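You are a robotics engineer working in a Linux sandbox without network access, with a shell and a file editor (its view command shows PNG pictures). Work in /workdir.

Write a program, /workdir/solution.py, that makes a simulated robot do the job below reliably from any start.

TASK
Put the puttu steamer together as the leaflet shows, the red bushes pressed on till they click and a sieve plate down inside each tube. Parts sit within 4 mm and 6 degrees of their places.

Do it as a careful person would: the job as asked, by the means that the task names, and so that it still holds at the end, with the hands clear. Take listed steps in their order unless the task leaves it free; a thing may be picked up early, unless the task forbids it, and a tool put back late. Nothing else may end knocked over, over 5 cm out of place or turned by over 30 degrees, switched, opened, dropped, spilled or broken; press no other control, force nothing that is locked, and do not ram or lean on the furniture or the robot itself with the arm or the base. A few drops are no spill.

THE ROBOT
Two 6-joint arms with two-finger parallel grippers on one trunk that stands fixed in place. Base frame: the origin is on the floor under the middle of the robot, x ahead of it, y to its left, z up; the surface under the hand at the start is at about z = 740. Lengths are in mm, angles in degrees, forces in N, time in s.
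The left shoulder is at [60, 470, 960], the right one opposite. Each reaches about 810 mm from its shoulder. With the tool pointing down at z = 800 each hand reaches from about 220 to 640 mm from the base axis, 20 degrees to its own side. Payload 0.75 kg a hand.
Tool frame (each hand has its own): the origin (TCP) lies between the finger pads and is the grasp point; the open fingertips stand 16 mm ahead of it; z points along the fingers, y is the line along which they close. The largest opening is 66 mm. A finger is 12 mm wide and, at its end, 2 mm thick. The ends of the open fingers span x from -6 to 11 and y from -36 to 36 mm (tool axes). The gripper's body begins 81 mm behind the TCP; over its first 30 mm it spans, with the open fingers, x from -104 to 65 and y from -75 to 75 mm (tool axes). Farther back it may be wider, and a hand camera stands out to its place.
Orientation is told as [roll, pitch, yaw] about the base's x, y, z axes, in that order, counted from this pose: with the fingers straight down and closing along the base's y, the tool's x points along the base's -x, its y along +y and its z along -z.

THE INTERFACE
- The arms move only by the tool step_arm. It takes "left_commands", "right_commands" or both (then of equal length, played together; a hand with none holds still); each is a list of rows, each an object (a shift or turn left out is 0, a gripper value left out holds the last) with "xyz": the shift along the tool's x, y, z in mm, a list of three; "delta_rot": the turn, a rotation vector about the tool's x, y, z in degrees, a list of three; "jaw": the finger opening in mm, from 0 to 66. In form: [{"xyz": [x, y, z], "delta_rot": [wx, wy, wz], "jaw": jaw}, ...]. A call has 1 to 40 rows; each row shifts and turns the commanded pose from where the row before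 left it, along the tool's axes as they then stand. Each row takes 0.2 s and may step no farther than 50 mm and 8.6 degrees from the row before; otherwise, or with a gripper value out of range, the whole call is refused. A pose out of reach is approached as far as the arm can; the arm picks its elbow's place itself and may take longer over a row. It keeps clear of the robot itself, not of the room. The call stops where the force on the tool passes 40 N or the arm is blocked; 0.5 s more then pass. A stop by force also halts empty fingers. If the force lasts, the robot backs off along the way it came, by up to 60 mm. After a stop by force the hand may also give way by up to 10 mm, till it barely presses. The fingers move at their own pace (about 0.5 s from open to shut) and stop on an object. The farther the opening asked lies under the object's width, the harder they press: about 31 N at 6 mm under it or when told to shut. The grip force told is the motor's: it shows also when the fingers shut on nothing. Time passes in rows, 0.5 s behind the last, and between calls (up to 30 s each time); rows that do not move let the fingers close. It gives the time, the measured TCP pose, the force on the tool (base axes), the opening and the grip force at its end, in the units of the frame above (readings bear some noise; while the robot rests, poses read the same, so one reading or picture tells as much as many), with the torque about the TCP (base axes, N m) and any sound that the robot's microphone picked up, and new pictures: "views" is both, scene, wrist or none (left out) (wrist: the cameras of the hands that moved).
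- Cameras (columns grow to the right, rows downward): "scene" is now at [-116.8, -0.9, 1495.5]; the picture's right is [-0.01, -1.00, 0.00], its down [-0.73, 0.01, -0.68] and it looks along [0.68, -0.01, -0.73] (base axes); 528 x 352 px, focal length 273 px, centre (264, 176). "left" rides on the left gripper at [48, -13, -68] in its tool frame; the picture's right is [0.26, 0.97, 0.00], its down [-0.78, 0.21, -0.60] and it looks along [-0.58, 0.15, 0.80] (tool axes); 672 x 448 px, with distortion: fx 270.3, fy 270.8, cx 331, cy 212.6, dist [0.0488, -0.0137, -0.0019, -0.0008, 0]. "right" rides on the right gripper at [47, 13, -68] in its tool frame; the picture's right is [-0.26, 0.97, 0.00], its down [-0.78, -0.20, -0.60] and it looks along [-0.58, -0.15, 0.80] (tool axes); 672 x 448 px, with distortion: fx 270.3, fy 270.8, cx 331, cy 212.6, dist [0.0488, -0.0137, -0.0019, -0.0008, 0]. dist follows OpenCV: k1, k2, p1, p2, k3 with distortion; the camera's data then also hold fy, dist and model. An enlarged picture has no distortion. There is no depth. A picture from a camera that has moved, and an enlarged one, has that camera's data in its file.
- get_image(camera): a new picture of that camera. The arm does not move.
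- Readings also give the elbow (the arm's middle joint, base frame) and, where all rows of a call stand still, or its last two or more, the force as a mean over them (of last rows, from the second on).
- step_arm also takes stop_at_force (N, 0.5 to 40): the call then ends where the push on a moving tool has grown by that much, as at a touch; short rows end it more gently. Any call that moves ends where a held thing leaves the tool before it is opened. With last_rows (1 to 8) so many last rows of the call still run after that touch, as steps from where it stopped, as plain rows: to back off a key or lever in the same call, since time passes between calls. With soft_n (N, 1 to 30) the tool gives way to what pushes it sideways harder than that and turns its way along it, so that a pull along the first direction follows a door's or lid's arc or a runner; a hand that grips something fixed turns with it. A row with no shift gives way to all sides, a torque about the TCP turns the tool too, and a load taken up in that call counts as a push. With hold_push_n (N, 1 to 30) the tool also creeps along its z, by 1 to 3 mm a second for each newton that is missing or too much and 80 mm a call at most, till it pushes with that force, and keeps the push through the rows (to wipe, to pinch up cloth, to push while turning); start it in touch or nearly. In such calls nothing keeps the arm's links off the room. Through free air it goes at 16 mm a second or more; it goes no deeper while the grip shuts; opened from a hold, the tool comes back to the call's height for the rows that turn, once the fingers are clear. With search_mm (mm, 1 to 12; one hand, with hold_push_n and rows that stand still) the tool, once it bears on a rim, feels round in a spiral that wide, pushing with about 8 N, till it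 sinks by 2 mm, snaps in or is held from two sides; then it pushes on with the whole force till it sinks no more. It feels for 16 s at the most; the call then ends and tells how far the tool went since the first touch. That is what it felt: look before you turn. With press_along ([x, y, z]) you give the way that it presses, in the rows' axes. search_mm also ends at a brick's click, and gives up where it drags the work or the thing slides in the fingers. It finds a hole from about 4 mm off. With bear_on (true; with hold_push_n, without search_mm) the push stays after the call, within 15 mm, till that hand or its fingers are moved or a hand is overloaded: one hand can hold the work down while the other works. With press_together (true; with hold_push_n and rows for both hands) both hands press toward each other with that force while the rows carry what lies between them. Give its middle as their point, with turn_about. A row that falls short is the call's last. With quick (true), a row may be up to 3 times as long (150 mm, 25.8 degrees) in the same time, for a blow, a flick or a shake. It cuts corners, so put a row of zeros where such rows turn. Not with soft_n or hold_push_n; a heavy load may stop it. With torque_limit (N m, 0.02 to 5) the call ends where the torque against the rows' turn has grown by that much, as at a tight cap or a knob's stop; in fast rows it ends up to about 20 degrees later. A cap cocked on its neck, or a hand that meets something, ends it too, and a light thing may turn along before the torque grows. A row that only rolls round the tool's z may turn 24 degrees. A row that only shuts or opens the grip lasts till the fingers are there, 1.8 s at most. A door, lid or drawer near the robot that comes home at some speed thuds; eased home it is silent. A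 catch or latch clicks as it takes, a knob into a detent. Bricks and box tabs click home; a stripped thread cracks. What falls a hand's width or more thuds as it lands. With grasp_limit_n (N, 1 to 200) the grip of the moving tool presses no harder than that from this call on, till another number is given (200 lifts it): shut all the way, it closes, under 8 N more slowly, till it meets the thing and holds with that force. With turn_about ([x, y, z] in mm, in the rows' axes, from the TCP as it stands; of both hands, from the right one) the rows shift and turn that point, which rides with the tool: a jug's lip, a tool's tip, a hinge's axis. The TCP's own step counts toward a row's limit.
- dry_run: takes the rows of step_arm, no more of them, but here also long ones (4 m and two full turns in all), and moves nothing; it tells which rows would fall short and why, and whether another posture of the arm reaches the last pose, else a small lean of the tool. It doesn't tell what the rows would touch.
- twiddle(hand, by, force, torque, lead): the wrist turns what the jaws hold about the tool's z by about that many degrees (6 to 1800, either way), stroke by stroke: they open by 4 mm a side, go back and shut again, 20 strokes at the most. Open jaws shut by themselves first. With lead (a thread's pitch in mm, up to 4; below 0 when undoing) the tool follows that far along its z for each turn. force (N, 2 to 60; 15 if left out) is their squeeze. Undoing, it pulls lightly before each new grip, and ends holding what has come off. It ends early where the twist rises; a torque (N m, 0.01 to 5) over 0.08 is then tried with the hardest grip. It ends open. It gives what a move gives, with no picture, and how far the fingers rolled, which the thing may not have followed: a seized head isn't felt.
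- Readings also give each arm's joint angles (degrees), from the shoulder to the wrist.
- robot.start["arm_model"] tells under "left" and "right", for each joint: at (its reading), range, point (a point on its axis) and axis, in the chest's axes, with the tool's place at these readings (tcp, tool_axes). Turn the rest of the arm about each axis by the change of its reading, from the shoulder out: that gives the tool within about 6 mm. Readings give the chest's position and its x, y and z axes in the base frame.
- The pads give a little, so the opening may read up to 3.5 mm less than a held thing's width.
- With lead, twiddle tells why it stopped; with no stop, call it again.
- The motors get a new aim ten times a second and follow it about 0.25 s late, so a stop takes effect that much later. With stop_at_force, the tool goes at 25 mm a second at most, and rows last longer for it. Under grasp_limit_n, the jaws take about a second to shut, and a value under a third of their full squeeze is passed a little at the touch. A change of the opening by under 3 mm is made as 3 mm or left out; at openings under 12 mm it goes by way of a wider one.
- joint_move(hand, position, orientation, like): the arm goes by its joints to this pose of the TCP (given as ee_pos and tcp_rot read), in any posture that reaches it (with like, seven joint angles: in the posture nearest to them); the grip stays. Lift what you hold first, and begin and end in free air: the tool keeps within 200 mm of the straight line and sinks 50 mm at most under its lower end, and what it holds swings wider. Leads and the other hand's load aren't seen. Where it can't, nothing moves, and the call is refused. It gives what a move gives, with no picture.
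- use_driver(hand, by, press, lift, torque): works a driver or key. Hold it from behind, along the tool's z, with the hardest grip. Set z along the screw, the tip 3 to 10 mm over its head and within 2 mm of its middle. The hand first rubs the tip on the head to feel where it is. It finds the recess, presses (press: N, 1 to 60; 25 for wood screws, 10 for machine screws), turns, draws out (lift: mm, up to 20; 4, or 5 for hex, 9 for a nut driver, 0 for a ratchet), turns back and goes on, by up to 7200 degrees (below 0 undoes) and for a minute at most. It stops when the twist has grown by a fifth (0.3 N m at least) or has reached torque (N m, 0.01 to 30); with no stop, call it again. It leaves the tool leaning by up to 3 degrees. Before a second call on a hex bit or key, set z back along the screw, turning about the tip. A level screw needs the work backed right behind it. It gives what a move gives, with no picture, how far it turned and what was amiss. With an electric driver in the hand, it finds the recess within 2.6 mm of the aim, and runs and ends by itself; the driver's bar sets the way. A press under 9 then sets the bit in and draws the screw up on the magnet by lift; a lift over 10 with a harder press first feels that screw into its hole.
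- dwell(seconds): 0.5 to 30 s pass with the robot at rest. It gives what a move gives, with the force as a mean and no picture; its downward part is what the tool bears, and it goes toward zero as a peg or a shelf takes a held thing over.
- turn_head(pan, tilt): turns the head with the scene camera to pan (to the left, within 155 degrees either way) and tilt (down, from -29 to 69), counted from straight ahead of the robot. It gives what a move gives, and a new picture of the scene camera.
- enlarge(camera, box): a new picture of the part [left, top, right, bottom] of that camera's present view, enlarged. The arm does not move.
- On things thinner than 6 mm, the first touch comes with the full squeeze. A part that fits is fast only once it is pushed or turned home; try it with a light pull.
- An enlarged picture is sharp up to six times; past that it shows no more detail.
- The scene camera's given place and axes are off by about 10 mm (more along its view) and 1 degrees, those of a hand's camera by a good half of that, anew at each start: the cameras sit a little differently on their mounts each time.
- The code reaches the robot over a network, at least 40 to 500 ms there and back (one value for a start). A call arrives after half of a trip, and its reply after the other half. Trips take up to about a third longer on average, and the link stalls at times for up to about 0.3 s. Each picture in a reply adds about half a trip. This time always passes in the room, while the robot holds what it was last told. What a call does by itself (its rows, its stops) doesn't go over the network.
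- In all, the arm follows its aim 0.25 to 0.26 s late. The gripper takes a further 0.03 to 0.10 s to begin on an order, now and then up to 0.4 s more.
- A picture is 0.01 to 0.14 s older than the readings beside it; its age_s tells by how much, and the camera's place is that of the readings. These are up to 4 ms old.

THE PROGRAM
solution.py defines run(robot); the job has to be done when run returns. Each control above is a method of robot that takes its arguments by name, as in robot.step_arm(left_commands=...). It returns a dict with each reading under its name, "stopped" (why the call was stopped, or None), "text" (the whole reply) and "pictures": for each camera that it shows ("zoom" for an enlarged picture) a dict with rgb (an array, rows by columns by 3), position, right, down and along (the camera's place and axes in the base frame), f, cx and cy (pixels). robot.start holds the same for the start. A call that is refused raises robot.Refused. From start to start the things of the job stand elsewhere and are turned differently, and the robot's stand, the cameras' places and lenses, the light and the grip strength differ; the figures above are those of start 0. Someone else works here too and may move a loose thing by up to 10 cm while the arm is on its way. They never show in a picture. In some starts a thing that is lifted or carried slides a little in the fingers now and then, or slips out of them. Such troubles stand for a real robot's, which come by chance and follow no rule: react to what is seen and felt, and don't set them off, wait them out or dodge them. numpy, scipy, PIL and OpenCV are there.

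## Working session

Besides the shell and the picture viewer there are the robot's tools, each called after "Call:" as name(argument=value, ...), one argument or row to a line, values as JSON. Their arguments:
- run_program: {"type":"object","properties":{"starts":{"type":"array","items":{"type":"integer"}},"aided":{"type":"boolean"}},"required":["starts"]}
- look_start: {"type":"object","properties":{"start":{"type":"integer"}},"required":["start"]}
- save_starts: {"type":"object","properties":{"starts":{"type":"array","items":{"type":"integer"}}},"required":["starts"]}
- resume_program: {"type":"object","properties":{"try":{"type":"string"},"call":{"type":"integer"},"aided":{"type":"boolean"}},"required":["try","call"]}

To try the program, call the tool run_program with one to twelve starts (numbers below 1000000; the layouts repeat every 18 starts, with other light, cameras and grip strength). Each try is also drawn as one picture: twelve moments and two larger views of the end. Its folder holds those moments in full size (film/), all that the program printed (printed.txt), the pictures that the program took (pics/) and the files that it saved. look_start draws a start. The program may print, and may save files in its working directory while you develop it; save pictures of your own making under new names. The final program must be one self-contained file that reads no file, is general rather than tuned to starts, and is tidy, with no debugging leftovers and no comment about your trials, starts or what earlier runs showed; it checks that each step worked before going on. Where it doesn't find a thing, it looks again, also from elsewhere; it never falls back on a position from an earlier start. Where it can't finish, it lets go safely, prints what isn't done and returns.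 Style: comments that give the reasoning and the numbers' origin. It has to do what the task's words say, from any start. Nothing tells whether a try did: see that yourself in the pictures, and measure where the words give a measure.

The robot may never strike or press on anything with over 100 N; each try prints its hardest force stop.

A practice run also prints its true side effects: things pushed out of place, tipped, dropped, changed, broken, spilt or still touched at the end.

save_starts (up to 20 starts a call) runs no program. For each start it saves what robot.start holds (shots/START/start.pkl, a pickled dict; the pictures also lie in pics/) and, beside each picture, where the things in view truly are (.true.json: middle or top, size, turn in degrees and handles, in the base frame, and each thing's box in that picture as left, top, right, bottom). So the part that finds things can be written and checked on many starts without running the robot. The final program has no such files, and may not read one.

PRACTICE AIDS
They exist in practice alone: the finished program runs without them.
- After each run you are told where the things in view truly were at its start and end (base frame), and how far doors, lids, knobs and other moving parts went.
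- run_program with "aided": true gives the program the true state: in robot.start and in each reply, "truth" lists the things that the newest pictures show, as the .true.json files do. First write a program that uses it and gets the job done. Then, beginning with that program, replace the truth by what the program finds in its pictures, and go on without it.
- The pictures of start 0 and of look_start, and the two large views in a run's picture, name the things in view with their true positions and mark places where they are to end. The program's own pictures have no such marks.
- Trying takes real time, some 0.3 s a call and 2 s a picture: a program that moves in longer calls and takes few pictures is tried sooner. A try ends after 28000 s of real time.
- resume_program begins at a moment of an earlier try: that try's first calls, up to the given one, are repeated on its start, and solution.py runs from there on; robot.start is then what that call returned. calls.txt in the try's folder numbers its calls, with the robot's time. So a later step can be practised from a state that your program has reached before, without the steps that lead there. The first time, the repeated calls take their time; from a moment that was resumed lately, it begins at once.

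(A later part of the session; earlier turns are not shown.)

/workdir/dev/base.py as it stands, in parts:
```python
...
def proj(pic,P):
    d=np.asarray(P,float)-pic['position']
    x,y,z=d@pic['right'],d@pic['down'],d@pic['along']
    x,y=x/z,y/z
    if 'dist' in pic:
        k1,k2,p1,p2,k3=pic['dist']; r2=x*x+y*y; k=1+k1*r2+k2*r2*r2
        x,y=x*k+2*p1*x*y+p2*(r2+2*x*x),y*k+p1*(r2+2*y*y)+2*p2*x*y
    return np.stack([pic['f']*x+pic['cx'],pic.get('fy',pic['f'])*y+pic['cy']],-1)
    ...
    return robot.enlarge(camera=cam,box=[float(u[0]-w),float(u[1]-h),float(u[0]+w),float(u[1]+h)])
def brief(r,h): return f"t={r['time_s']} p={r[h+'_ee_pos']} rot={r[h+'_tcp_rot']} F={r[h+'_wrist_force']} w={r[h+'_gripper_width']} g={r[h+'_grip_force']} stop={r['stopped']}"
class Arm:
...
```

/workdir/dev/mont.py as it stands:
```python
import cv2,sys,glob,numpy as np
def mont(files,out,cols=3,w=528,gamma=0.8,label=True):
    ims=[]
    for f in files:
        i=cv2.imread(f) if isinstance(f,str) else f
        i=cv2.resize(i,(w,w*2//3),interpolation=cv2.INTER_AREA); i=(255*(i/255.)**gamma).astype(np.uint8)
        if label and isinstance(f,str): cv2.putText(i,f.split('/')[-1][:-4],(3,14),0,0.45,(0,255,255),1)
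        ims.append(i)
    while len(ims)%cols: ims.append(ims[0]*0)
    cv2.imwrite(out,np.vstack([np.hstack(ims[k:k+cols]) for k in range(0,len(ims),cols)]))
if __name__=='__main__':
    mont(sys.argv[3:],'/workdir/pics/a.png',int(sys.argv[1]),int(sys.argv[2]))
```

```bash
cd /workdir
cat > dev/vis0.py <<'E'
import numpy as np, cv2, json, pickle
from scipy.spatial.transform import Rotation as Rot
from scipy.optimize import least_squares
np.set_printoptions(precision=2,suppress=True,linewidth=170)
def rotv(v): return cv2.Rodrigues(np.asarray(v,float))[0]
def loadpic(f):
    d=json.load(open(f[:-4]+'.json')); d['rgb']=cv2.imread(f)[:,:,::-1]; return d
class View:
    def __init__(s,pic):
        s.pos=np.array(pic['position'],float)
        u,_,vt=np.linalg.svd(np.array([pic['right'],pic['down'],pic['along']],float)); s.rot=u@vt
        s.f=np.array([pic['f'],pic.get('fy',pic['f'])]); s.c=np.array([pic['cx'],pic['cy']])-0.5
        s.dist=pic.get('dist'); s.rgb=pic['rgb']; s.size=np.array(s.rgb.shape[1::-1])
        L=np.log(cv2.GaussianBlur(s.rgb.astype(np.float32),(0,0),0.8)+14)
        s.cues=np.dstack([L.mean(2),L[...,0]-0.5*(L[...,1]+L[...,2])])
    def project(s,P,pos=None,rot=None):
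        d=(P-(s.pos if pos is None else pos))@(s.rot if rot is None else rot).T
        z=np.maximum(d[...,2],1.); x,y=d[...,0]/z,d[...,1]/z
        if s.dist is not None:
            k1,k2,p1,p2,_=s.dist; r2=np.minimum(x*x+y*y,2.6); k=1+k1*r2+k2*r2*r2
            x,y=x*k+2*p1*x*y+p2*(r2+2*x*x),y*k+p1*(r2+2*y*y)+2*p2*x*y
        return np.stack([x,y],-1)*s.f+s.c
LUM,WARM,ANY=0,1,2
def body(profile,rings=(),sides=(),at=(0,0)): return dict(profile=np.array(profile,float),rings=list(rings),sides=list(sides),at=np.array([*at,0.]))
def blocked(bodies,P,eye,eps=0.7):
    """P, eye in the part frame"""
    out=np.zeros(len(P),bool); D=eye-P; L=np.linalg.norm(D,axis=1); D=D/L[:,None]
    for b in bodies:
        Q=P-b['at']; pr=b['profile']; r0,h0,r1,h1=pr[:-1,0],pr[:-1,1],pr[1:,0],pr[1:,1]
        flat=np.abs(h1-h0)<1e-6
        with np.errstate(all='ignore'):
            t=(h0[flat]-Q[:,2:])/D[:,2:]; r=np.hypot(Q[:,:1]+t*D[:,:1],Q[:,1:2]+t*D[:,1:2])
            out|=((t>eps)&(t<L[:,None])&((r-r0[flat])*(r-r1[flat])<0)).any(1)
            r0,h0,r1,h1=r0[~flat],h0[~flat],r1[~flat],h1[~flat]
            k=(r1-r0)/(h1-h0); a0=r0+k*(Q[:,2:]-h0); a1=k*D[:,2:]
            A=(D[:,:2]**2).sum(1)[:,None]-a1*a1; B=(Q[:,:2]*D[:,:2]).sum(1)[:,None]-a0*a1; C=(Q[:,:2]**2).sum(1)[:,None]-a0*a0
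            root=np.sqrt(B*B-A*C)
            for t in((-B-root)/A,(-B+root)/A):
                h=Q[:,2:]+t*D[:,2:]
                out|=((t>eps)&(t<L[:,None])&((h-h0)*(h-h1)<0)).any(1)
    return out
def edges(bodies,eye,n=48):
    """points, tangents, direction of fall, cue, id  (part frame)"""
    P,T,F,C,I=[],[],[],[],[]
    a=np.arange(n)*2*np.pi/n; rad=np.stack([np.cos(a),np.sin(a),0*a],1); tan=np.stack([-np.sin(a),np.cos(a),0*a],1); Z=np.array([0,0,1.])
    for bi,b in enumerate(bodies):
        for j,(r,h,cue,dr,dh) in enumerate(b['rings']):
            P.append(b['at']+r*rad+h*Z); T.append(tan); F.append(dr*rad+dh*Z); C+= [cue]*n; I+=[bi*100+j]*n
        e=eye-b['at']; d=np.hypot(e[0],e[1]); a0=np.arctan2(e[1],e[0])
        for j,(r0,h0,r1,h1,cue,dr) in enumerate(b['sides']):
            c=(r0+(r1-r0)/(h1-h0)*(e[2]-h0))/d
            if abs(c)>=0.98: continue
            for aa in(a0-np.arccos(c),a0+np.arccos(c)):
                u=np.array([np.cos(aa),np.sin(aa),0]); m=int(np.clip(abs(h1-h0)/3,3,14)); s=(np.arange(m)[:,None]+0.5)/m
                t=(r1-r0)*u+(h1-h0)*Z
                P.append(b['at']+r0*u+h0*Z+s*t); T.append(np.tile(t/np.linalg.norm(t),(m,1))); F.append(np.tile(dr*u,(m,1))); C+=[cue]*m; I+=[bi*100+50+j]*m
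    P,T,F,C,I=np.vstack(P),np.vstack(T),np.vstack(F),np.array(C),np.array(I)
    ok=~blocked(bodies,P,eye)
    return P,T,F,C,I,ok
def normals(view,P,T,F):
    u=view.project(P); t=view.project(P+0.2*T)-u; t/=np.linalg.norm(t,axis=1,keepdims=True)+1e-12
    n=np.stack([t[:,1],-t[:,0]],1); s=((view.project(P+0.2*F)-u)*n).sum(1)
    return u,n*np.where(s>0,-1,1)[:,None]
def strength(view,u,n,C,reach):
    s=np.arange(-reach-1,reach+2,dtype=np.float32); t=np.stack([-n[:,1],n[:,0]],1); acc=0
    for k in(-1.5,0,1.5):
        q=(u[:,None]+k*t[:,None]+s[None,:,None]*n[:,None]).astype(np.float32)
        acc=acc+cv2.remap(view.cues,q[...,0],q[...,1],cv2.INTER_LINEAR,borderMode=cv2.BORDER_REPLICATE)
    g=(acc[:,2:]-acc[:,:-2])/6
    return np.where(C[:,None]==LUM,g[...,0],np.where(C[:,None]==WARM,g[...,1],np.hypot(g[...,0],1.5*g[...,1])))
def search(view,u,n,C,reach):
    g=strength(view,u,n,C,reach); s=np.arange(-reach+1,reach)
    peak=(g[:,1:-1]>=g[:,:-2])&(g[:,1:-1]>g[:,2:])
    sc=np.where(peak,np.sqrt(np.maximum(g[:,1:-1],0)),0)*np.exp(-0.5*(s/(0.7*reach))**2)
    i=sc.argmax(1)+1; k=np.arange(len(u)); a,b,c=g[k,i-1],g[k,i],g[k,i+1]
    off=i-reach+0.5*(a-c)/np.minimum(a-2*b+c,-1e-6)
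    w=np.where(sc.max(1)>0,np.clip((b-0.008)/0.04,0,1),0)
    return np.where(w>0,off,0),w
def inside(view,u,m=3): return ((u>m)&(u<view.size-1-m)).all(1)
def draw(view,u,col=(0,255,0),img=None,k=2):
    if img is None: img=cv2.resize((255*(view.rgb[:,:,::-1]/255.)**0.75).astype(np.uint8),None,fx=k,fy=k,interpolation=cv2.INTER_CUBIC)
    for p in u:
        if np.abs(p).max()<5000: cv2.circle(img,tuple(np.round(((p+0.5)*k-0.5)*16).astype(int).tolist()),12,col,-1,cv2.LINE_AA,4)
    return img
E
cat > dev/geo0.py <<'E'
from vis0 import *
G=dict(pot_ro=83.,pot_ri=80.5,lid_h=9.,noz_R=50.,noz_ro=15.,noz_ri=12.5,noz_h=24.,noz_a=0.,lk_r=10.5,lk_h=42.,
 b_ro=24.5,b_ri=15.,b_h=14.5,b_c=1.5,t_ro=27.,t_ri=25.,t_b0=60.,t_b1=95.,s_h=1.5,s_k0=101.,s_kr=6.,c_r=26.,c_h=22.,ck_r=9.,ck_h=38.5,c_h0=10.)
def shapes(g):
    g=type('g',(),g)
    S={}
    S['steamer pot']=[body([(0,0),(72,0),(86,14),(91,35),(g.pot_ro-1,76),(g.pot_ro-.3,79.9),(g.pot_ri+.3,79.9)],[(g.pot_ro,80,ANY,1,0),(g.pot_ri,80,ANY,-1,0)])]
    noz=[body([(g.noz_ro-.3,g.lid_h),(g.noz_ro-.3,g.noz_h-.2),(0,g.noz_h-.2)],[(g.noz_ri,g.noz_h,LUM,-1,0)],at=(g.noz_R*np.cos(a),g.noz_R*np.sin(a))) for a in np.radians(g.noz_a+np.arange(3)*120)]
    S['nozzle lid']=[body([(84.5,g.lid_h-.2),(g.lk_r-.3,g.lid_h-.2),(g.lk_r-.3,g.lk_h-.2),(0,g.lk_h-.2)],[(85,g.lid_h,ANY,1,0),(g.lk_r,g.lid_h,LUM,0,1)],[(g.lk_r,g.lid_h,g.lk_r,g.lk_h,LUM,-1)])]+noz
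    S['rubber bush']=[body([(g.b_ri+.3,g.b_c),(g.b_ro-.3,g.b_c),(g.b_ro-.3,g.b_h-g.b_c),(g.b_ri+.3,g.b_h-g.b_c),(g.b_ri+.3,g.b_c)],[(g.b_ro,g.b_c,WARM,1,0),(g.b_ro,g.b_h-g.b_c,WARM,1,0),(g.b_ri,g.b_c,WARM,-1,0),(g.b_ri,g.b_h-g.b_c,WARM,-1,0)],[(g.b_ro,g.b_c,g.b_ro,g.b_h-g.b_c,WARM,1)])]
    S['puttu tube']=[body([(g.t_ro-.3,0),(g.t_ro-.3,124.8),(0,124.8)],[(g.t_ri,125,LUM,-1,0),(g.t_ro,125,LUM,1,0),(28,g.t_b0,LUM,0,1),(g.t_ro,g.t_b1,LUM,0,-1)],[(28,g.t_b0,28,g.t_b1,LUM,-1)])]
    S['sieve plate']=[body([(23.5,g.s_h-.2),(2,g.s_h-.2),(2,g.s_k0),(g.s_kr-.3,g.s_k0),(g.s_kr-.3,113),(0,113)],[(24,g.s_h,WARM,-1,0)],[(g.s_kr,g.s_k0,g.s_kr,112,ANY,-1)])]
    S['vented cap']=[body([(31.5,0),(31.5,g.c_h0),(g.c_r-.3,g.c_h-.2),(g.ck_r-.3,g.c_h-.2),(g.ck_r-.3,g.ck_h-.2),(0,g.ck_h-.2)],[(g.c_r,g.c_h,LUM,1,0),(g.ck_r,g.c_h,LUM,0,1)],[(g.ck_r,g.c_h,g.ck_r,g.ck_h,LUM,-1)])]
    return S
def things(s):
    th={}
    for c in ('scene','left','right'):
        for t in json.load(open(f'/workdir/shots/{s}/pics/000_{c}.true.json'))['things']:
            if t['name']!='leaflet': th[(t['name'],tuple(t['centre']))]=(t['name'],np.array([*t['centre'][:2],740.]),rotv([0,0,np.radians(t['yaw'])]))
    return list(th.values())
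if __name__=='__main__':
    S=shapes(G); out=[]
    for n in (9,10,11,12,13):
        v=View(loadpic(f'/workdir/runs/003_start0/pics/{n:03d}_zoom.png')); img=None
        for name,p,R in things(0):
            P,T,F,C,I,ok=edges(S[name],R.T@(v.pos-p)); img=draw(v,v.project(P[ok]@R.T+p),img=img,k=1)
        out.append(img)
    out.append(out[0]*0)
    cv2.imwrite('/workdir/pics/a.png',np.vstack([np.hstack(out[:3]),np.hstack(out[3:])]))
E
cd dev; python3 geo0.py
```

```text
(no output)
```

View /workdir/pics/a.png

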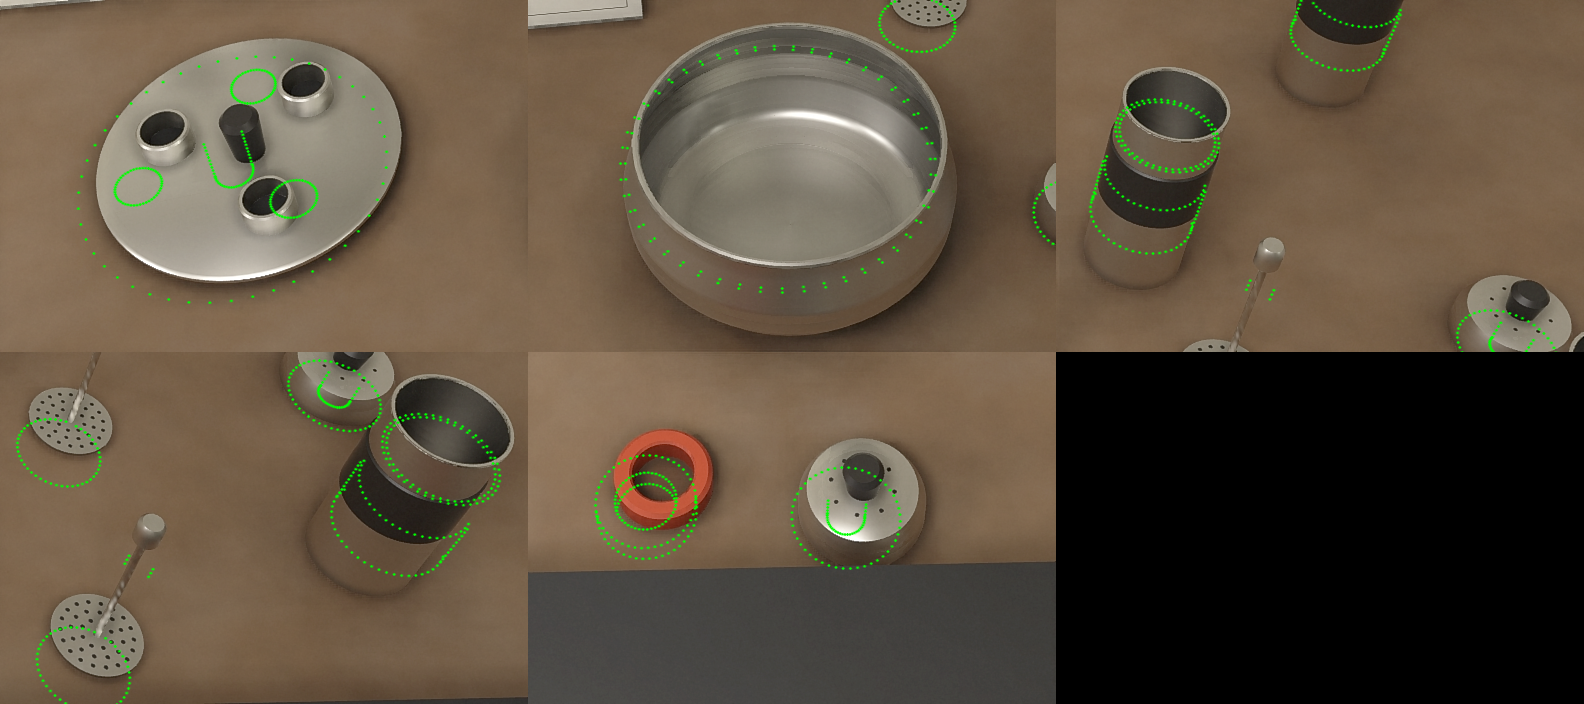

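```bash
cd /workdir/dev; cat > geo1.py <<'E'
from geo0 import *
G['noz_a']=90.
views=[View(loadpic(f'/workdir/runs/003_start0/pics/{n:03d}_zoom.png')) for n in (9,10,11,12,13)]
pos0,rot0=views[0].pos.copy(),views[0].rot.copy()
pts=[(0,(437,246,784),(240,119)),(1,(428,-15,820),(262,140)),(2,(489,-278,865),(121,104)),(3,(308,-447,865),(453,68)),(3,(260,-289,741),(97,283)),(4,(265,52,754),(135,120)),(2,(423,-475,780),(473,292))]
def cam(x): return pos0+x[:3],rot0@rotv(x[3:6]).T
x=least_squares(lambda x:np.r_[np.concatenate([views[i].project(np.array(P,float),*cam(x))-u for i,P,u in pts]),x[:3]/5],np.zeros(6),x_scale=[1,1,1,.001,.001,.001]).x
print(x[:3],np.degrees(x[3:]))
keys=list(G); th=things(0); x=np.r_[x,[G[k] for k in keys],np.zeros(3*len(th))]; g0=x.copy(); nk=len(keys)
def pose(x,j): q=x[6+nk+3*j:][:3]; return th[j][1]+[q[0],q[1],0],th[j][2]@rotv([0,0,np.radians(q[2])])
def geo(x): return shapes(dict(zip(keys,x[6:6+nk])))
def E(S,j,eye):
    import vis0
    return edges(S[th[j][0]],eye)
for reach in (12,8,5,3,3,2):
    S=geo(x); obs=[]
    for vi,v in enumerate(views):
        v.pos,v.rot=cam(x)
        for j in range(len(th)):
            p,R=pose(x,j); eye=R.T@(v.pos-p); P,T,F,C,I,ok=E(S,j,eye); u,n=normals(v,P@R.T+p,T@R.T,F@R.T); ok&=inside(v,u)
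            if ok.sum()<10: continue
            off,w=search(v,u[ok],n[ok],C[ok],reach); obs.append((vi,j,eye,ok,u[ok]+off[:,None]*n[ok],n[ok],w,I[ok]))
    import vis0; keep=vis0.blocked; vis0.blocked=lambda b,P,e:np.zeros(len(P),bool)
    def res(x):
        S=geo(x); r=[]
        for vi,j,eye,ok,u,n,w,I in obs:
            p,R=pose(x,j); P=E(S,j,eye)[0]
            if len(P)!=len(ok): r.append(0*w); continue
            r.append(((views[vi].project(P[ok]@R.T+p,*cam(x))-u)*n).sum(1)*w)
        return np.r_[np.concatenate(r),(x[6:6+nk]-g0[6:6+nk])/8,x[6+nk:]/0.5]
    x=least_squares(res,x,loss='soft_l1',f_scale=reach/6,x_scale=np.r_[1,1,1,.001,.001,.001,np.ones(len(x)-6)],max_nfev=5).x
    vis0.blocked=keep
    print(reach,np.median(np.abs(res(x))))
print(x[:3],np.degrees(x[3:6])); print({k:round(float(a),2) for k,a in zip(keys,x[6:])}); print(x[6+nk:])
pickle.dump(dict(zip(keys,x[6:])),open('G.pkl','wb'))
S=geo(x); out=[]
for v in views:
    v.pos,v.rot=cam(x); img=None
    for j in range(len(th)):
        p,R=pose(x,j); P,T,F,C,I,ok=E(S,j,R.T@(v.pos-p)); img=draw(v,v.project(P[ok]@R.T+p),img=img,k=1.5)
    out.append(img)
cv2.imwrite('/workdir/pics/a.png',np.vstack([np.hstack([out[0],out[1]]),np.hstack(out[3:])]))
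E
time python3 geo1.py
```

```text
[-9.14 -1.85 -0.73] [ 1.04  0.28 -0.33]
12 0.0
8 0.0
5 1.8373724304794254e-05
3 0.0890915237412335
3 0.26924721896454673
2 0.1538096889843895
[ -2.15 -10.48   3.07] [ 1.55  0.78 -0.22]
{'pot_ro': 82.23, 'pot_ri': 82.54, 'lid_h': -21.79, 'noz_R': 48.5, 'noz_ro': 15.0, 'noz_ri': 8.69, 'noz_h': 8.69, 'noz_a': 91.2, 'lk_r': 13.4, 'lk_h': 42.0, 'b_ro': 25.06, 'b_ri': 14.63, 'b_h': 18.51, 'b_c': 9.3, 't_ro': 28.26, 't_ri': 25.75, 't_b0': 258.43, 't_b1': 96.04, 's_h': 2.53, 's_k0': 101.0, 's_kr': 6.27, 'c_r': 29.98, 'c_h': 22.33, 'ck_r': 9.35, 'ck_h': 38.5, 'c_h0': 10.0}
[ 0.87 -2.05 -0.   -0.21 -8.75  2.14 -0.   -0.   -0.   -1.09 -0.48  0.   -1.6   0.11 -0.   -0.61 -0.19 -0.    0.03  0.58 -0.   -0.04  0.03  0.    0.17 -0.03 -0.    0.38
  0.21 -0.    0.7   0.48  0.    0.    0.   -0.    4.25  0.65  0.    0.    0.    0.  ]
real	0m3.481s
user	0m4.873s
sys	0m0.057s
```

View /workdir/pics/a.png

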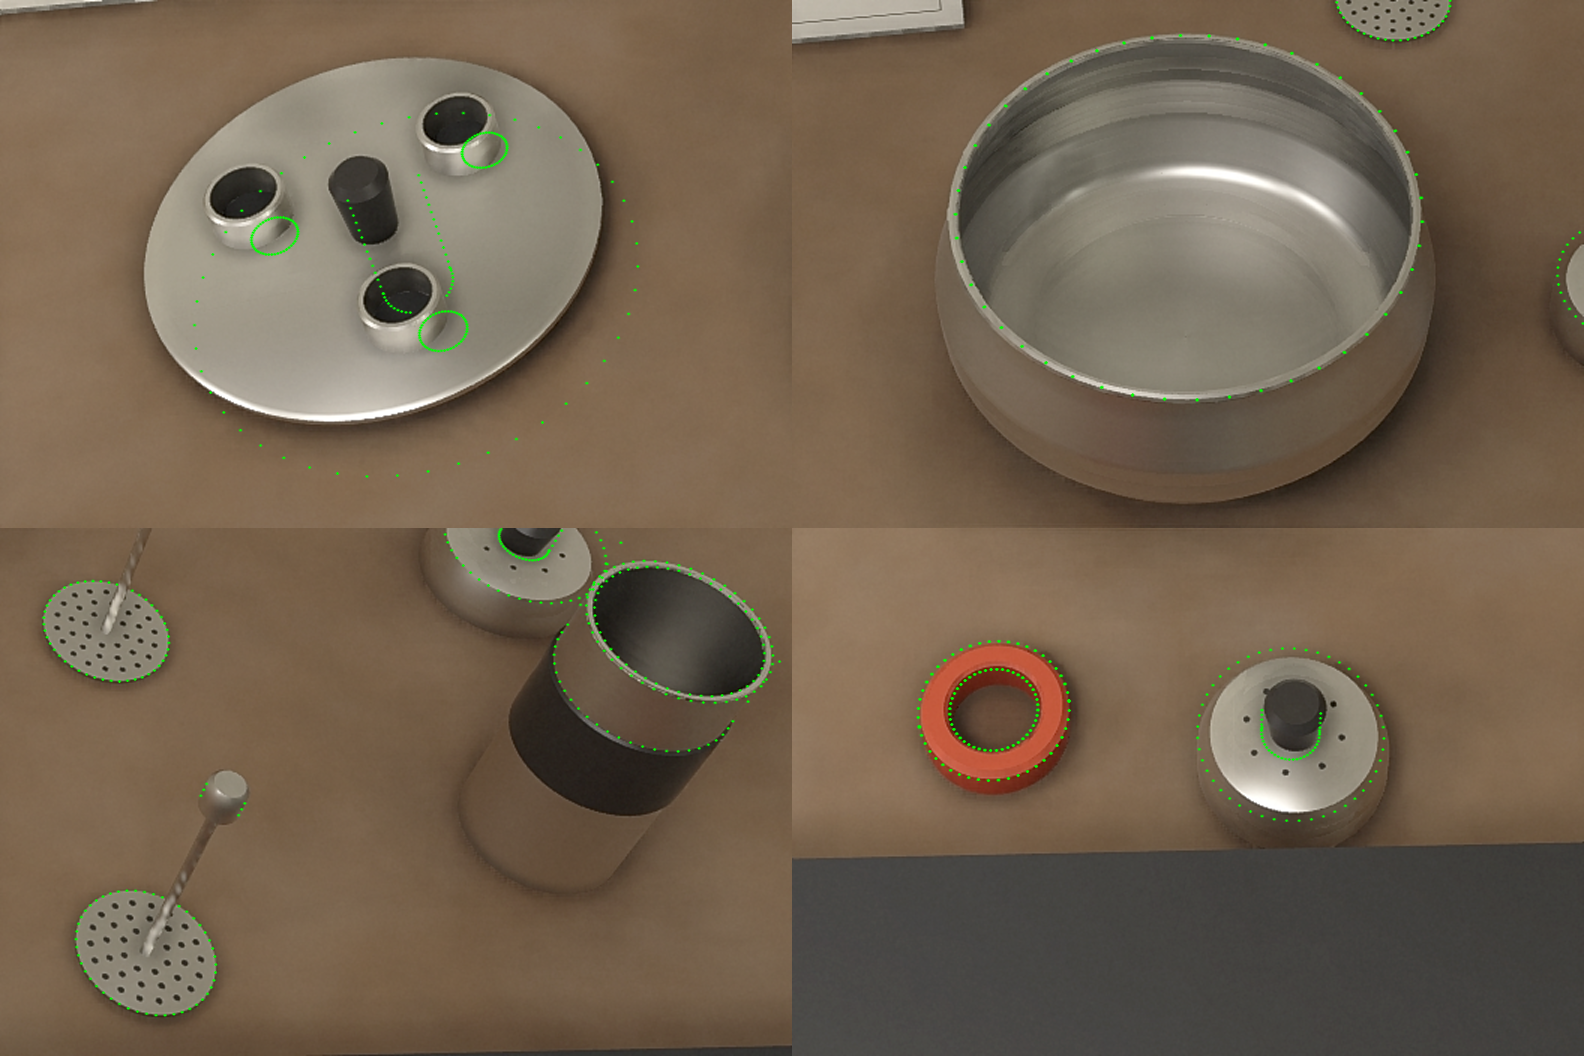

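```bash
cd /workdir/dev; sed -i 's/m=int(np.clip(abs(h1-h0)\/3,3,14))/m=8/' vis0.py; sed -i 's/for reach in (12,8,5,3,3,2)/for reach in (8,6,5,3,3,2)/; s/(x\[6:6+nk\]-g0\[6:6+nk\])\/8/(x[6:6+nk]-g0[6:6+nk])\/3/' geo1.py; python3 geo1.py
```

```text
[-9.14 -1.85 -0.73] [ 1.04  0.28 -0.33]
8 0.674225854943264
6 0.4939200592079114
5 0.348068947032052
3 0.2608343305304238
3 0.23003008680222026
2 0.15844699294183612
[-9.06 -4.51 -4.82] [ 1.05  0.17 -0.19]
{'pot_ro': 83.33, 'pot_ri': 79.81, 'lid_h': 11.37, 'noz_R': 46.84, 'noz_ro': 15.0, 'noz_ri': 11.98, 'noz_h': 28.05, 'noz_a': 89.74, 'lk_r': 7.9, 'lk_h': 42.0, 'b_ro': 24.68, 'b_ri': 14.45, 'b_h': 16.22, 'b_c': 3.6, 't_ro': 28.2, 't_ri': 25.85, 't_b0': 55.33, 't_b1': 95.97, 's_h': 4.57, 's_k0': 101.0, 's_kr': 6.25, 'c_r': 27.05, 'c_h': 21.16, 'ck_r': 6.34, 'ck_h': 38.5, 'c_h0': 10.0}
[-0.17 -0.25 -0.    0.04 -0.84 -0.01 -0.21  0.2   0.   -1.5  -0.35 -0.    0.08  0.81  0.   -0.01  0.   -0.    0.05  0.9   0.   -0.   -0.    0.    0.65  0.48  0.   -0.12
  1.1   0.    0.04 -0.77  0.    0.    0.    0.    0.75 -0.77 -0.    0.    0.    0.  ]
```

View /workdir/pics/a.png

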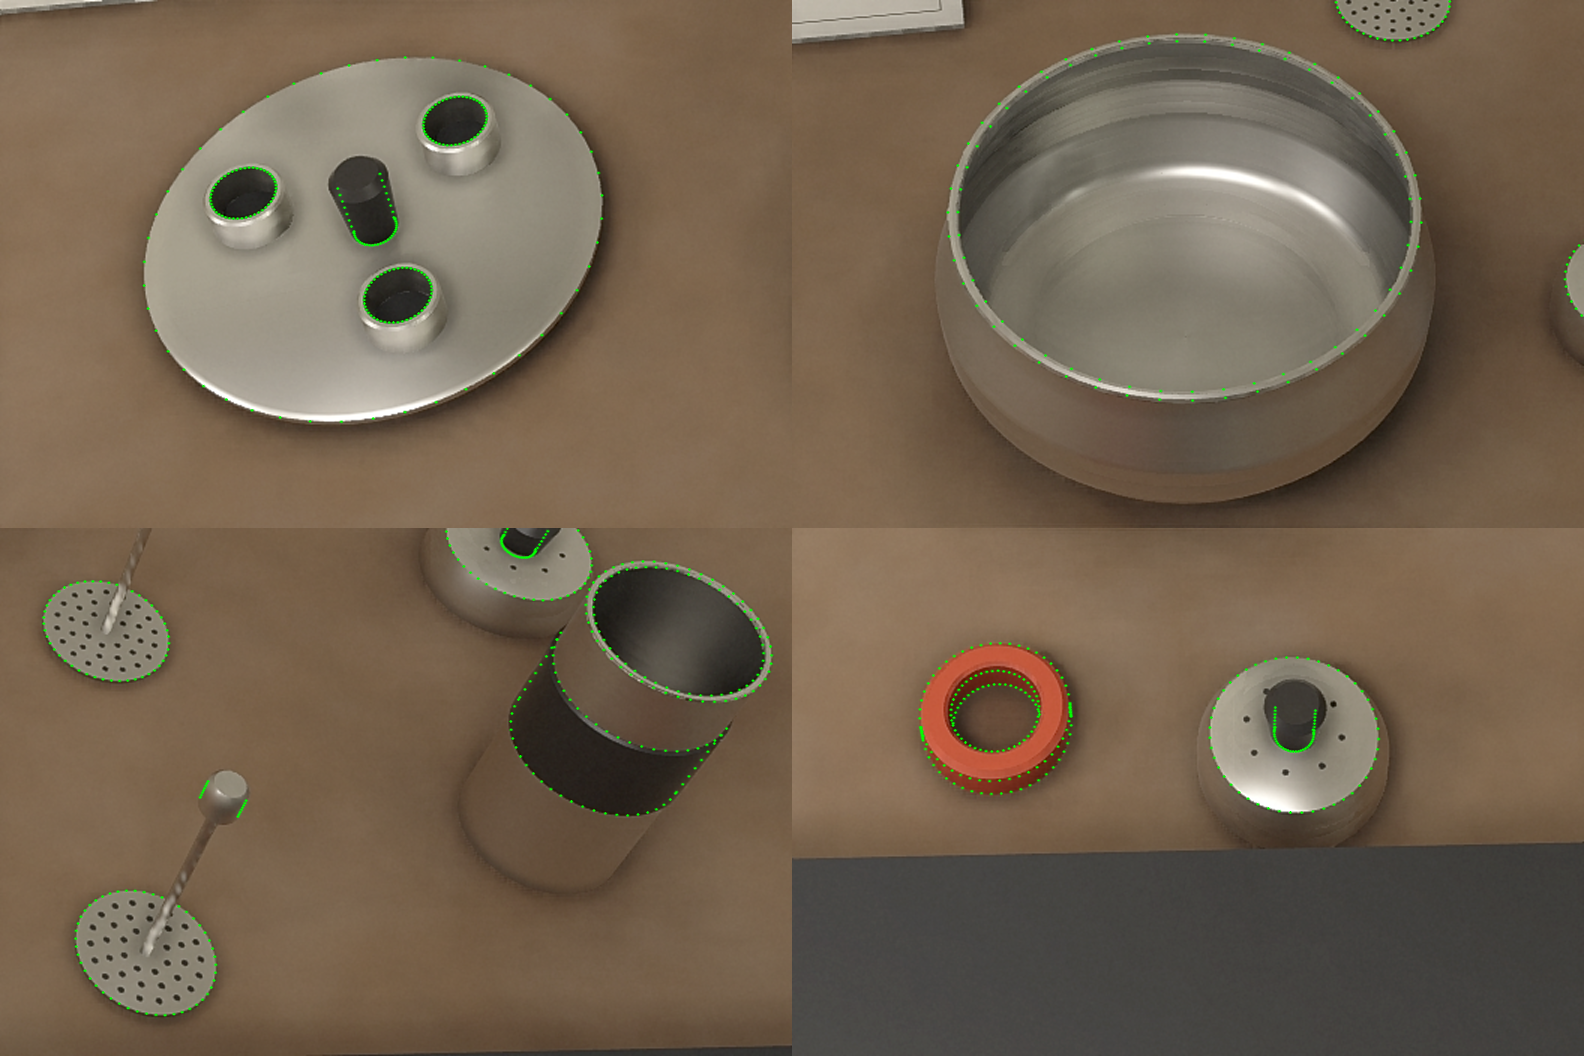

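```bash
cd /workdir/dev; ls ../runs/006_start0 | head; cat > pnp.py <<'E'
from geo0 import *
import sys
G.update(pickle.load(open('G.pkl','rb'))); G.update(s_h=2.5,b_h=15,b_c=2,lid_h=10.5,noz_h=27,noz_a=90)
S=shapes(G)
def scene_edges(th,eye):
    P,T,F,C,K=[],[],[],[],[]
    for j,(name,p,R) in enumerate(th):
        a,t,f,c,i,ok=edges(S[name],R.T@(eye-p),n=32); ok&=(i%100<50)|(name=='puttu tube')
        P.append(a[ok]@R.T+p);T.append(t[ok]@R.T);F.append(f[ok]@R.T);C.append(c[ok]);K.append(np.full(ok.sum(),j))
    return [np.concatenate(x) for x in(P,T,F,C,K)]
def omaps(v,spread):
    gx=cv2.Sobel(v.cues,cv2.CV_32F,1,0)/8; gy=cv2.Sobel(v.cues,cv2.CV_32F,0,1)/8; M=np.zeros((3,16,*gx.shape[:2]),np.float32)
    k=cv2.getStructuringElement(cv2.MORPH_ELLIPSE,(2*spread+1,)*2)
    for b in range(16):
        a=b*np.pi/8; g=gx*np.cos(a)+gy*np.sin(a); o=np.abs(gy*np.cos(a)-gx*np.sin(a))
        for c in(0,1): M[c,b]=cv2.blur(cv2.dilate(np.clip((g[...,c]-2*o[...,c])/(0.08,0.04)[c],0,1).astype(np.float32),k),(spread,spread))
    M[2]=np.maximum(M[0],np.roll(M[0],8,0))*0.6
    return M
def refine(v,th,reaches=(8,6,4,3,2,2)):
    for reach in reaches:
        P,T,F,C,K=scene_edges(th,v.pos); u,n=normals(v,P,T,F); ok=inside(v,u)&((P-v.pos)@v.rot[2]>30)
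        P,u,n,C=P[ok],u[ok],n[ok],C[ok]; off,w=search(v,u,n,C,reach); u=u+off[:,None]*n
        cam=lambda x:(v.pos+x[:3],v.rot@rotv(x[3:]).T)
        r=least_squares(lambda x:np.r_[((v.project(P,*cam(x))-u)*n).sum(1)*w,x[:3]/20],np.zeros(6),loss='cauchy',f_scale=reach/5,x_scale=[1,1,1,.003,.003,.003],max_nfev=6)
        v.pos,v.rot=cam(r.x)
    good=(w>0.5)&(np.abs(r.fun[:-3])<0.7)
    return good.sum(),len(P),np.sqrt(np.diag(np.linalg.pinv(r.jac.T@r.jac)))[:3].max()*0.4
def locate(v,th,wrist):
    M=omaps(v,4); P,T,F,C,K=scene_edges(th,v.pos); u,n=normals(v,P,T,F); ok=inside(v,u,-80)&((P-v.pos)@v.rot[2]>30)
    P,n,C=P[ok][::2],n[ok][::2],C[ok][::2]; b=np.round(np.arctan2(n[:,1],n[:,0])/(np.pi/8)).astype(int)%16
    res=[]; pos0,rot0=v.pos,v.rot
    for az in np.arange(-10,10.1,2):
      for ax in np.arange(-12,12.1,1.0):
        for ay in np.arange(-12,12.1,1.0):
            E=rotv(np.radians([ax,ay,az])@rot0); pos=wrist+E@(pos0-wrist); rot=rot0@E.T
            u=np.round(v.project(P,pos,rot)).astype(int); ok=inside(v,u,0)
            res.append((M[C[ok],b[ok],u[ok,1],u[ok,0]].sum(),ax,ay,az,pos,rot))
    res.sort(key=lambda r:-r[0]); best=None; tried=[]
    for r in res:
        if any(np.abs(np.array(r[1:4])-t).max()<2.5 for t in tried): continue
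        tried.append(np.array(r[1:4])); v.pos,v.rot=r[4:]; q=refine(v,th)
        if best is None or q[0]>best[0][0]: best=(q,v.pos,v.rot)
        if len(tried)>=4: break
    v.pos,v.rot=best[1:]; return best[0]
if __name__=='__main__':
  exec(open('base.py').read())
  for s in map(int,sys.argv[1:]):
    D=pickle.load(open(f'/workdir/runs/006_start{s}/log.pkl','rb')); th=things(s); out=[]
    for d in D['log']:
        h=d['hand']; v=View(d['pic']); p,R=pose(d,h); pos0,rot0=v.pos,v.rot
        q=locate(v,th,p-150*R[:,2])
        out.append(dict(hand=h,q=np.array(d[h+'_joint angles']),p=p,R=R,pos0=pos0,rot0=rot0,pos=v.pos,rot=v.rot,fit=q,cmd=d['cmd'],force=d[h+'_wrist_force'],torque=d[h+'_torque']))
    pickle.dump((D['start']['arm_model'],out),open(f'cams{s}.pkl','wb'))
E
export OMP_NUM_THREADS=1 OPENBLAS_NUM_THREADS=1; time (python3 pnp.py 0 & python3 pnp.py 3 6; wait)
cat > show.py <<'E'
from vis0 import *
import sys
am,out=pickle.load(open(f'cams{sys.argv[1]}.pkl','rb'))
for o in out:
    E=o['rot'].T@o['rot0']; e=np.degrees(Rot.from_matrix(E).as_rotvec()); tcp=o['pos']+E@(o['p']-o['pos0'])
    print(o['hand'][0],np.round(o['q'][[0,1,3,4,5,6]]).astype(int),'%d/%d %.1f'%o['fit'],'rot(tool)',np.round(o['R'].T@e,1),'tcp(base)',np.round(tcp-o['p'],1))
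E
python3 show.py 0
```

```text
calls.txt
film
film.png
log.pkl
pics
printed.txt
solution.py
l [ 54   4 101   0  77   0] 390/979 0.3 rot(tool) [ 5.7 -1.3 -0.5] tcp(base) [-0.  -9.3 -0.8]
l [ 32  12  96   0  73 -47] 418/964 0.2 rot(tool) [ 3.  -5.1 -0.8] tcp(base) [ -1.2 -12.2  -0.9]
l [43 12 78  0 71  0] 126/453 0.6 rot(tool) [ 4.9 -1.1 -1.1] tcp(base) [ 5.6 -6.9  5.4]
l [ 39   6 110 -28  31  53] 13/104 2.0 rot(tool) [-4.4 12.8  8.8] tcp(base) [-37.7   9.5  -6.2]
l [  50   12   74    0   94 -147] 191/363 2.3 rot(tool) [-5.6 -2.   1.2] tcp(base) [-16.6   4.    0. ]
l [28 22 61  0 98  0] 73/268 1.1 rot(tool) [ 6.7 -0.3  1.7] tcp(base) [13.2 -4.6 -1.4]
l [42 25 64  3 72 40] 143/181 0.6 rot(tool) [ 4.6  2.2 -1.1] tcp(base) [10.4  2.1  3.8]
l [ 48  16 101   0  25   0] 97/423 0.6 rot(tool) [ 1.5 -1.2 -4.2] tcp(base) [12.6  2.7  9.3]
l [  19   11   93    0   79 -140] 243/829 0.4 rot(tool) [-5.9 -2.4 -0.3] tcp(base) [-15.8  -5.6  -1.5]
l [38 18 84  0 79  0] 173/531 0.3 rot(tool) [ 6.  -1.1 -0.4] tcp(base) [ 5.8 -7.5 -0.2]
l [ 36   3 111   0  48 -38] 287/782 0.3 rot(tool) [ 2.3 -3.5 -2.9] tcp(base) [ 2.5 -7.8  3.2]
l [53 19 88  0 34 49] 127/236 0.4 rot(tool) [ 2.5  1.  -3.9] tcp(base) [16.4  8.3  7.3]
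l [ 33  -1  96   0  87 150] 127/213 3.4 rot(tool) [-3.7  4.2  0.6] tcp(base) [-13.7   5.7  -2.2]
l [ 21   0 111   0  69 -30] 263/800 0.4 rot(tool) [ 4.1 -4.  -1.2] tcp(base) [  3.6 -12.1  -2. ]
l [  48   22   74    0   65 -164] 232/629 0.5 rot(tool) [-4.6  0.  -1.3] tcp(base) [-10.6   6.1  -1.4]
l [ 26   6 106  23  34 -36] 97/327 0.9 rot(tool) [ 1.  -2.3 -3.7] tcp(base) [13.   1.1 15.4]
l [30  7 83  0 91 27] 102/211 1.5 rot(tool) [6.1 1.1 0.2] tcp(base) [ 3.9 -1.8 -2.2]
l [61 13 75  0 92 -2] 486/878 0.3 rot(tool) [ 5.8 -1.5  1. ] tcp(base) [-1.1 -9.3 -0.2]
l [ 56  -2 115  -8  51  23] 209/699 0.3 rot(tool) [ 4.2  0.6 -2.8] tcp(base) [ 6.  -2.7  1.2]
l [ 28   4 115   0  22   0] 33/112 3.6 rot(tool) [7.6 1.6 7.9] tcp(base) [101.4  13.1  31.8]
l [  30   17   67    0   97 -168] 235/518 0.6 rot(tool) [-5.7  0.5  1.5] tcp(base) [-16.6   1.2   0.7]
l [61 11 91  0 80  0] 473/850 0.2 rot(tool) [ 5.8 -1.3 -0.2] tcp(base) [-0.8 -8.7 -0.5]
r [ 46   2 100   0  80 165] 104/256 1.2 rot(tool) [ 1.1  0.  -3.3] tcp(base) [ 7.3  0.1 -7.4]
r [ 30  14  77   0  90 147] 259/429 0.2 rot(tool) [ 0.   0.6 -3.9] tcp(base) [ 1.8  1.2 -5.3]
r [58 -2 98  0 66  0] 273/613 0.4 rot(tool) [ 0.8  0.4 -4.2] tcp(base) [ 0.9  4.5 -6.5]
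r [ 60  12  87 -25  49 112] 168/428 0.5 rot(tool) [ 0.6  0.2 -4.2] tcp(base) [ 4.6  5.5 -4.6]
r [ 37  25  52   0 103   0] 276/561 0.3 rot(tool) [ 0.9 -0.2 -3.9] tcp(base) [-1.   2.7 -6.1]
r [  22    9   95    0   78 -146] 173/581 0.2 rot(tool) [ 0.8  0.5 -3.8] tcp(base) [ 0.8 -1.1 -5.2]
r [ 47 -11 126   3  47  -7] 222/731 0.3 rot(tool) [ 0.9  0.2 -3.7] tcp(base) [ 0.3  3.5 -5.4]
r [ 42 -14 118   0  39  62] 195/391 0.4 rot(tool) [ 0.6  0.2 -3.7] tcp(base) [ 4.9  5.2 -1.9]
r [28  4 95  0 83  0] 247/512 0.3 rot(tool) [ 0.6  0.1 -3.9] tcp(base) [ 0.7  2.2 -5.3]
r [ 49  11  94   0  76 -23] 230/671 0.3 rot(tool) [ 0.9  0.3 -3.8] tcp(base) [-0.2  1.5 -6.4]
r [ 49  24  72   0  66 149] 346/632 0.2 rot(tool) [ 0.2  0.3 -3.9] tcp(base) [ 3.4  3.  -5.6]
r [ 33   0 109   0  34   0] 72/110 0.6 rot(tool) [ 0.8  0.  -4.1] tcp(base) [ 3.1  5.8 -4.7]
r [40 27 65  0 90  0] 134/464 0.3 rot(tool) [-0.1  0.3 -3.1] tcp(base) [ 2.9  2.  -4.6]
r [ 46  21  73   0  88 -44] 213/621 0.4 rot(tool) [-0.7  0.7 -3.8] tcp(base) [5.6 3.3 0.3]
r [  63   20   75    0   68 -143] 172/419 0.8 rot(tool) [-0.2  5.2 -4.8] tcp(base) [-17.2  -4.9  -8.8]
r [ 34 -16 114 174 -44  -2] 480/828 0.3 rot(tool) [ 0.2 -1.  -4.2] tcp(base) [ 0.9  0.7 -6.3]
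r [61 18 83  0 79  0] 215/618 0.3 rot(tool) [ 1.   0.3 -3.8] tcp(base) [-0.4  2.7 -7.2]
r [  51   -6   98    0   90 -144] 106/270 0.7 rot(tool) [ 1.7  2.  -4. ] tcp(base) [-3.1 -9.5 -5.8]
r [35  6 91 -4 64 13] 205/322 0.2 rot(tool) [ 0.7 -0.1 -4. ] tcp(base) [ 1.1  2.9 -5.2]
r [ 40   4 112   0  26   0] 118/220 0.3 rot(tool) [ 0.8  0.1 -4. ] tcp(base) [ 1.8  4.2 -3.7]
r [58 20 72  0 89  0] 244/656 0.4 rot(tool) [ 1.   0.3 -3.8] tcp(base) [-0.7  3.6 -7.2]
r [ 50  -9 116   0  74 -83] 104/554 0.5 rot(tool) [ 0.8  0.6 -4.2] tcp(base) [ 0.2 -1.1 -6. ]
real	1m28.507s
user	2m8.173s
sys	0m2.001s
```

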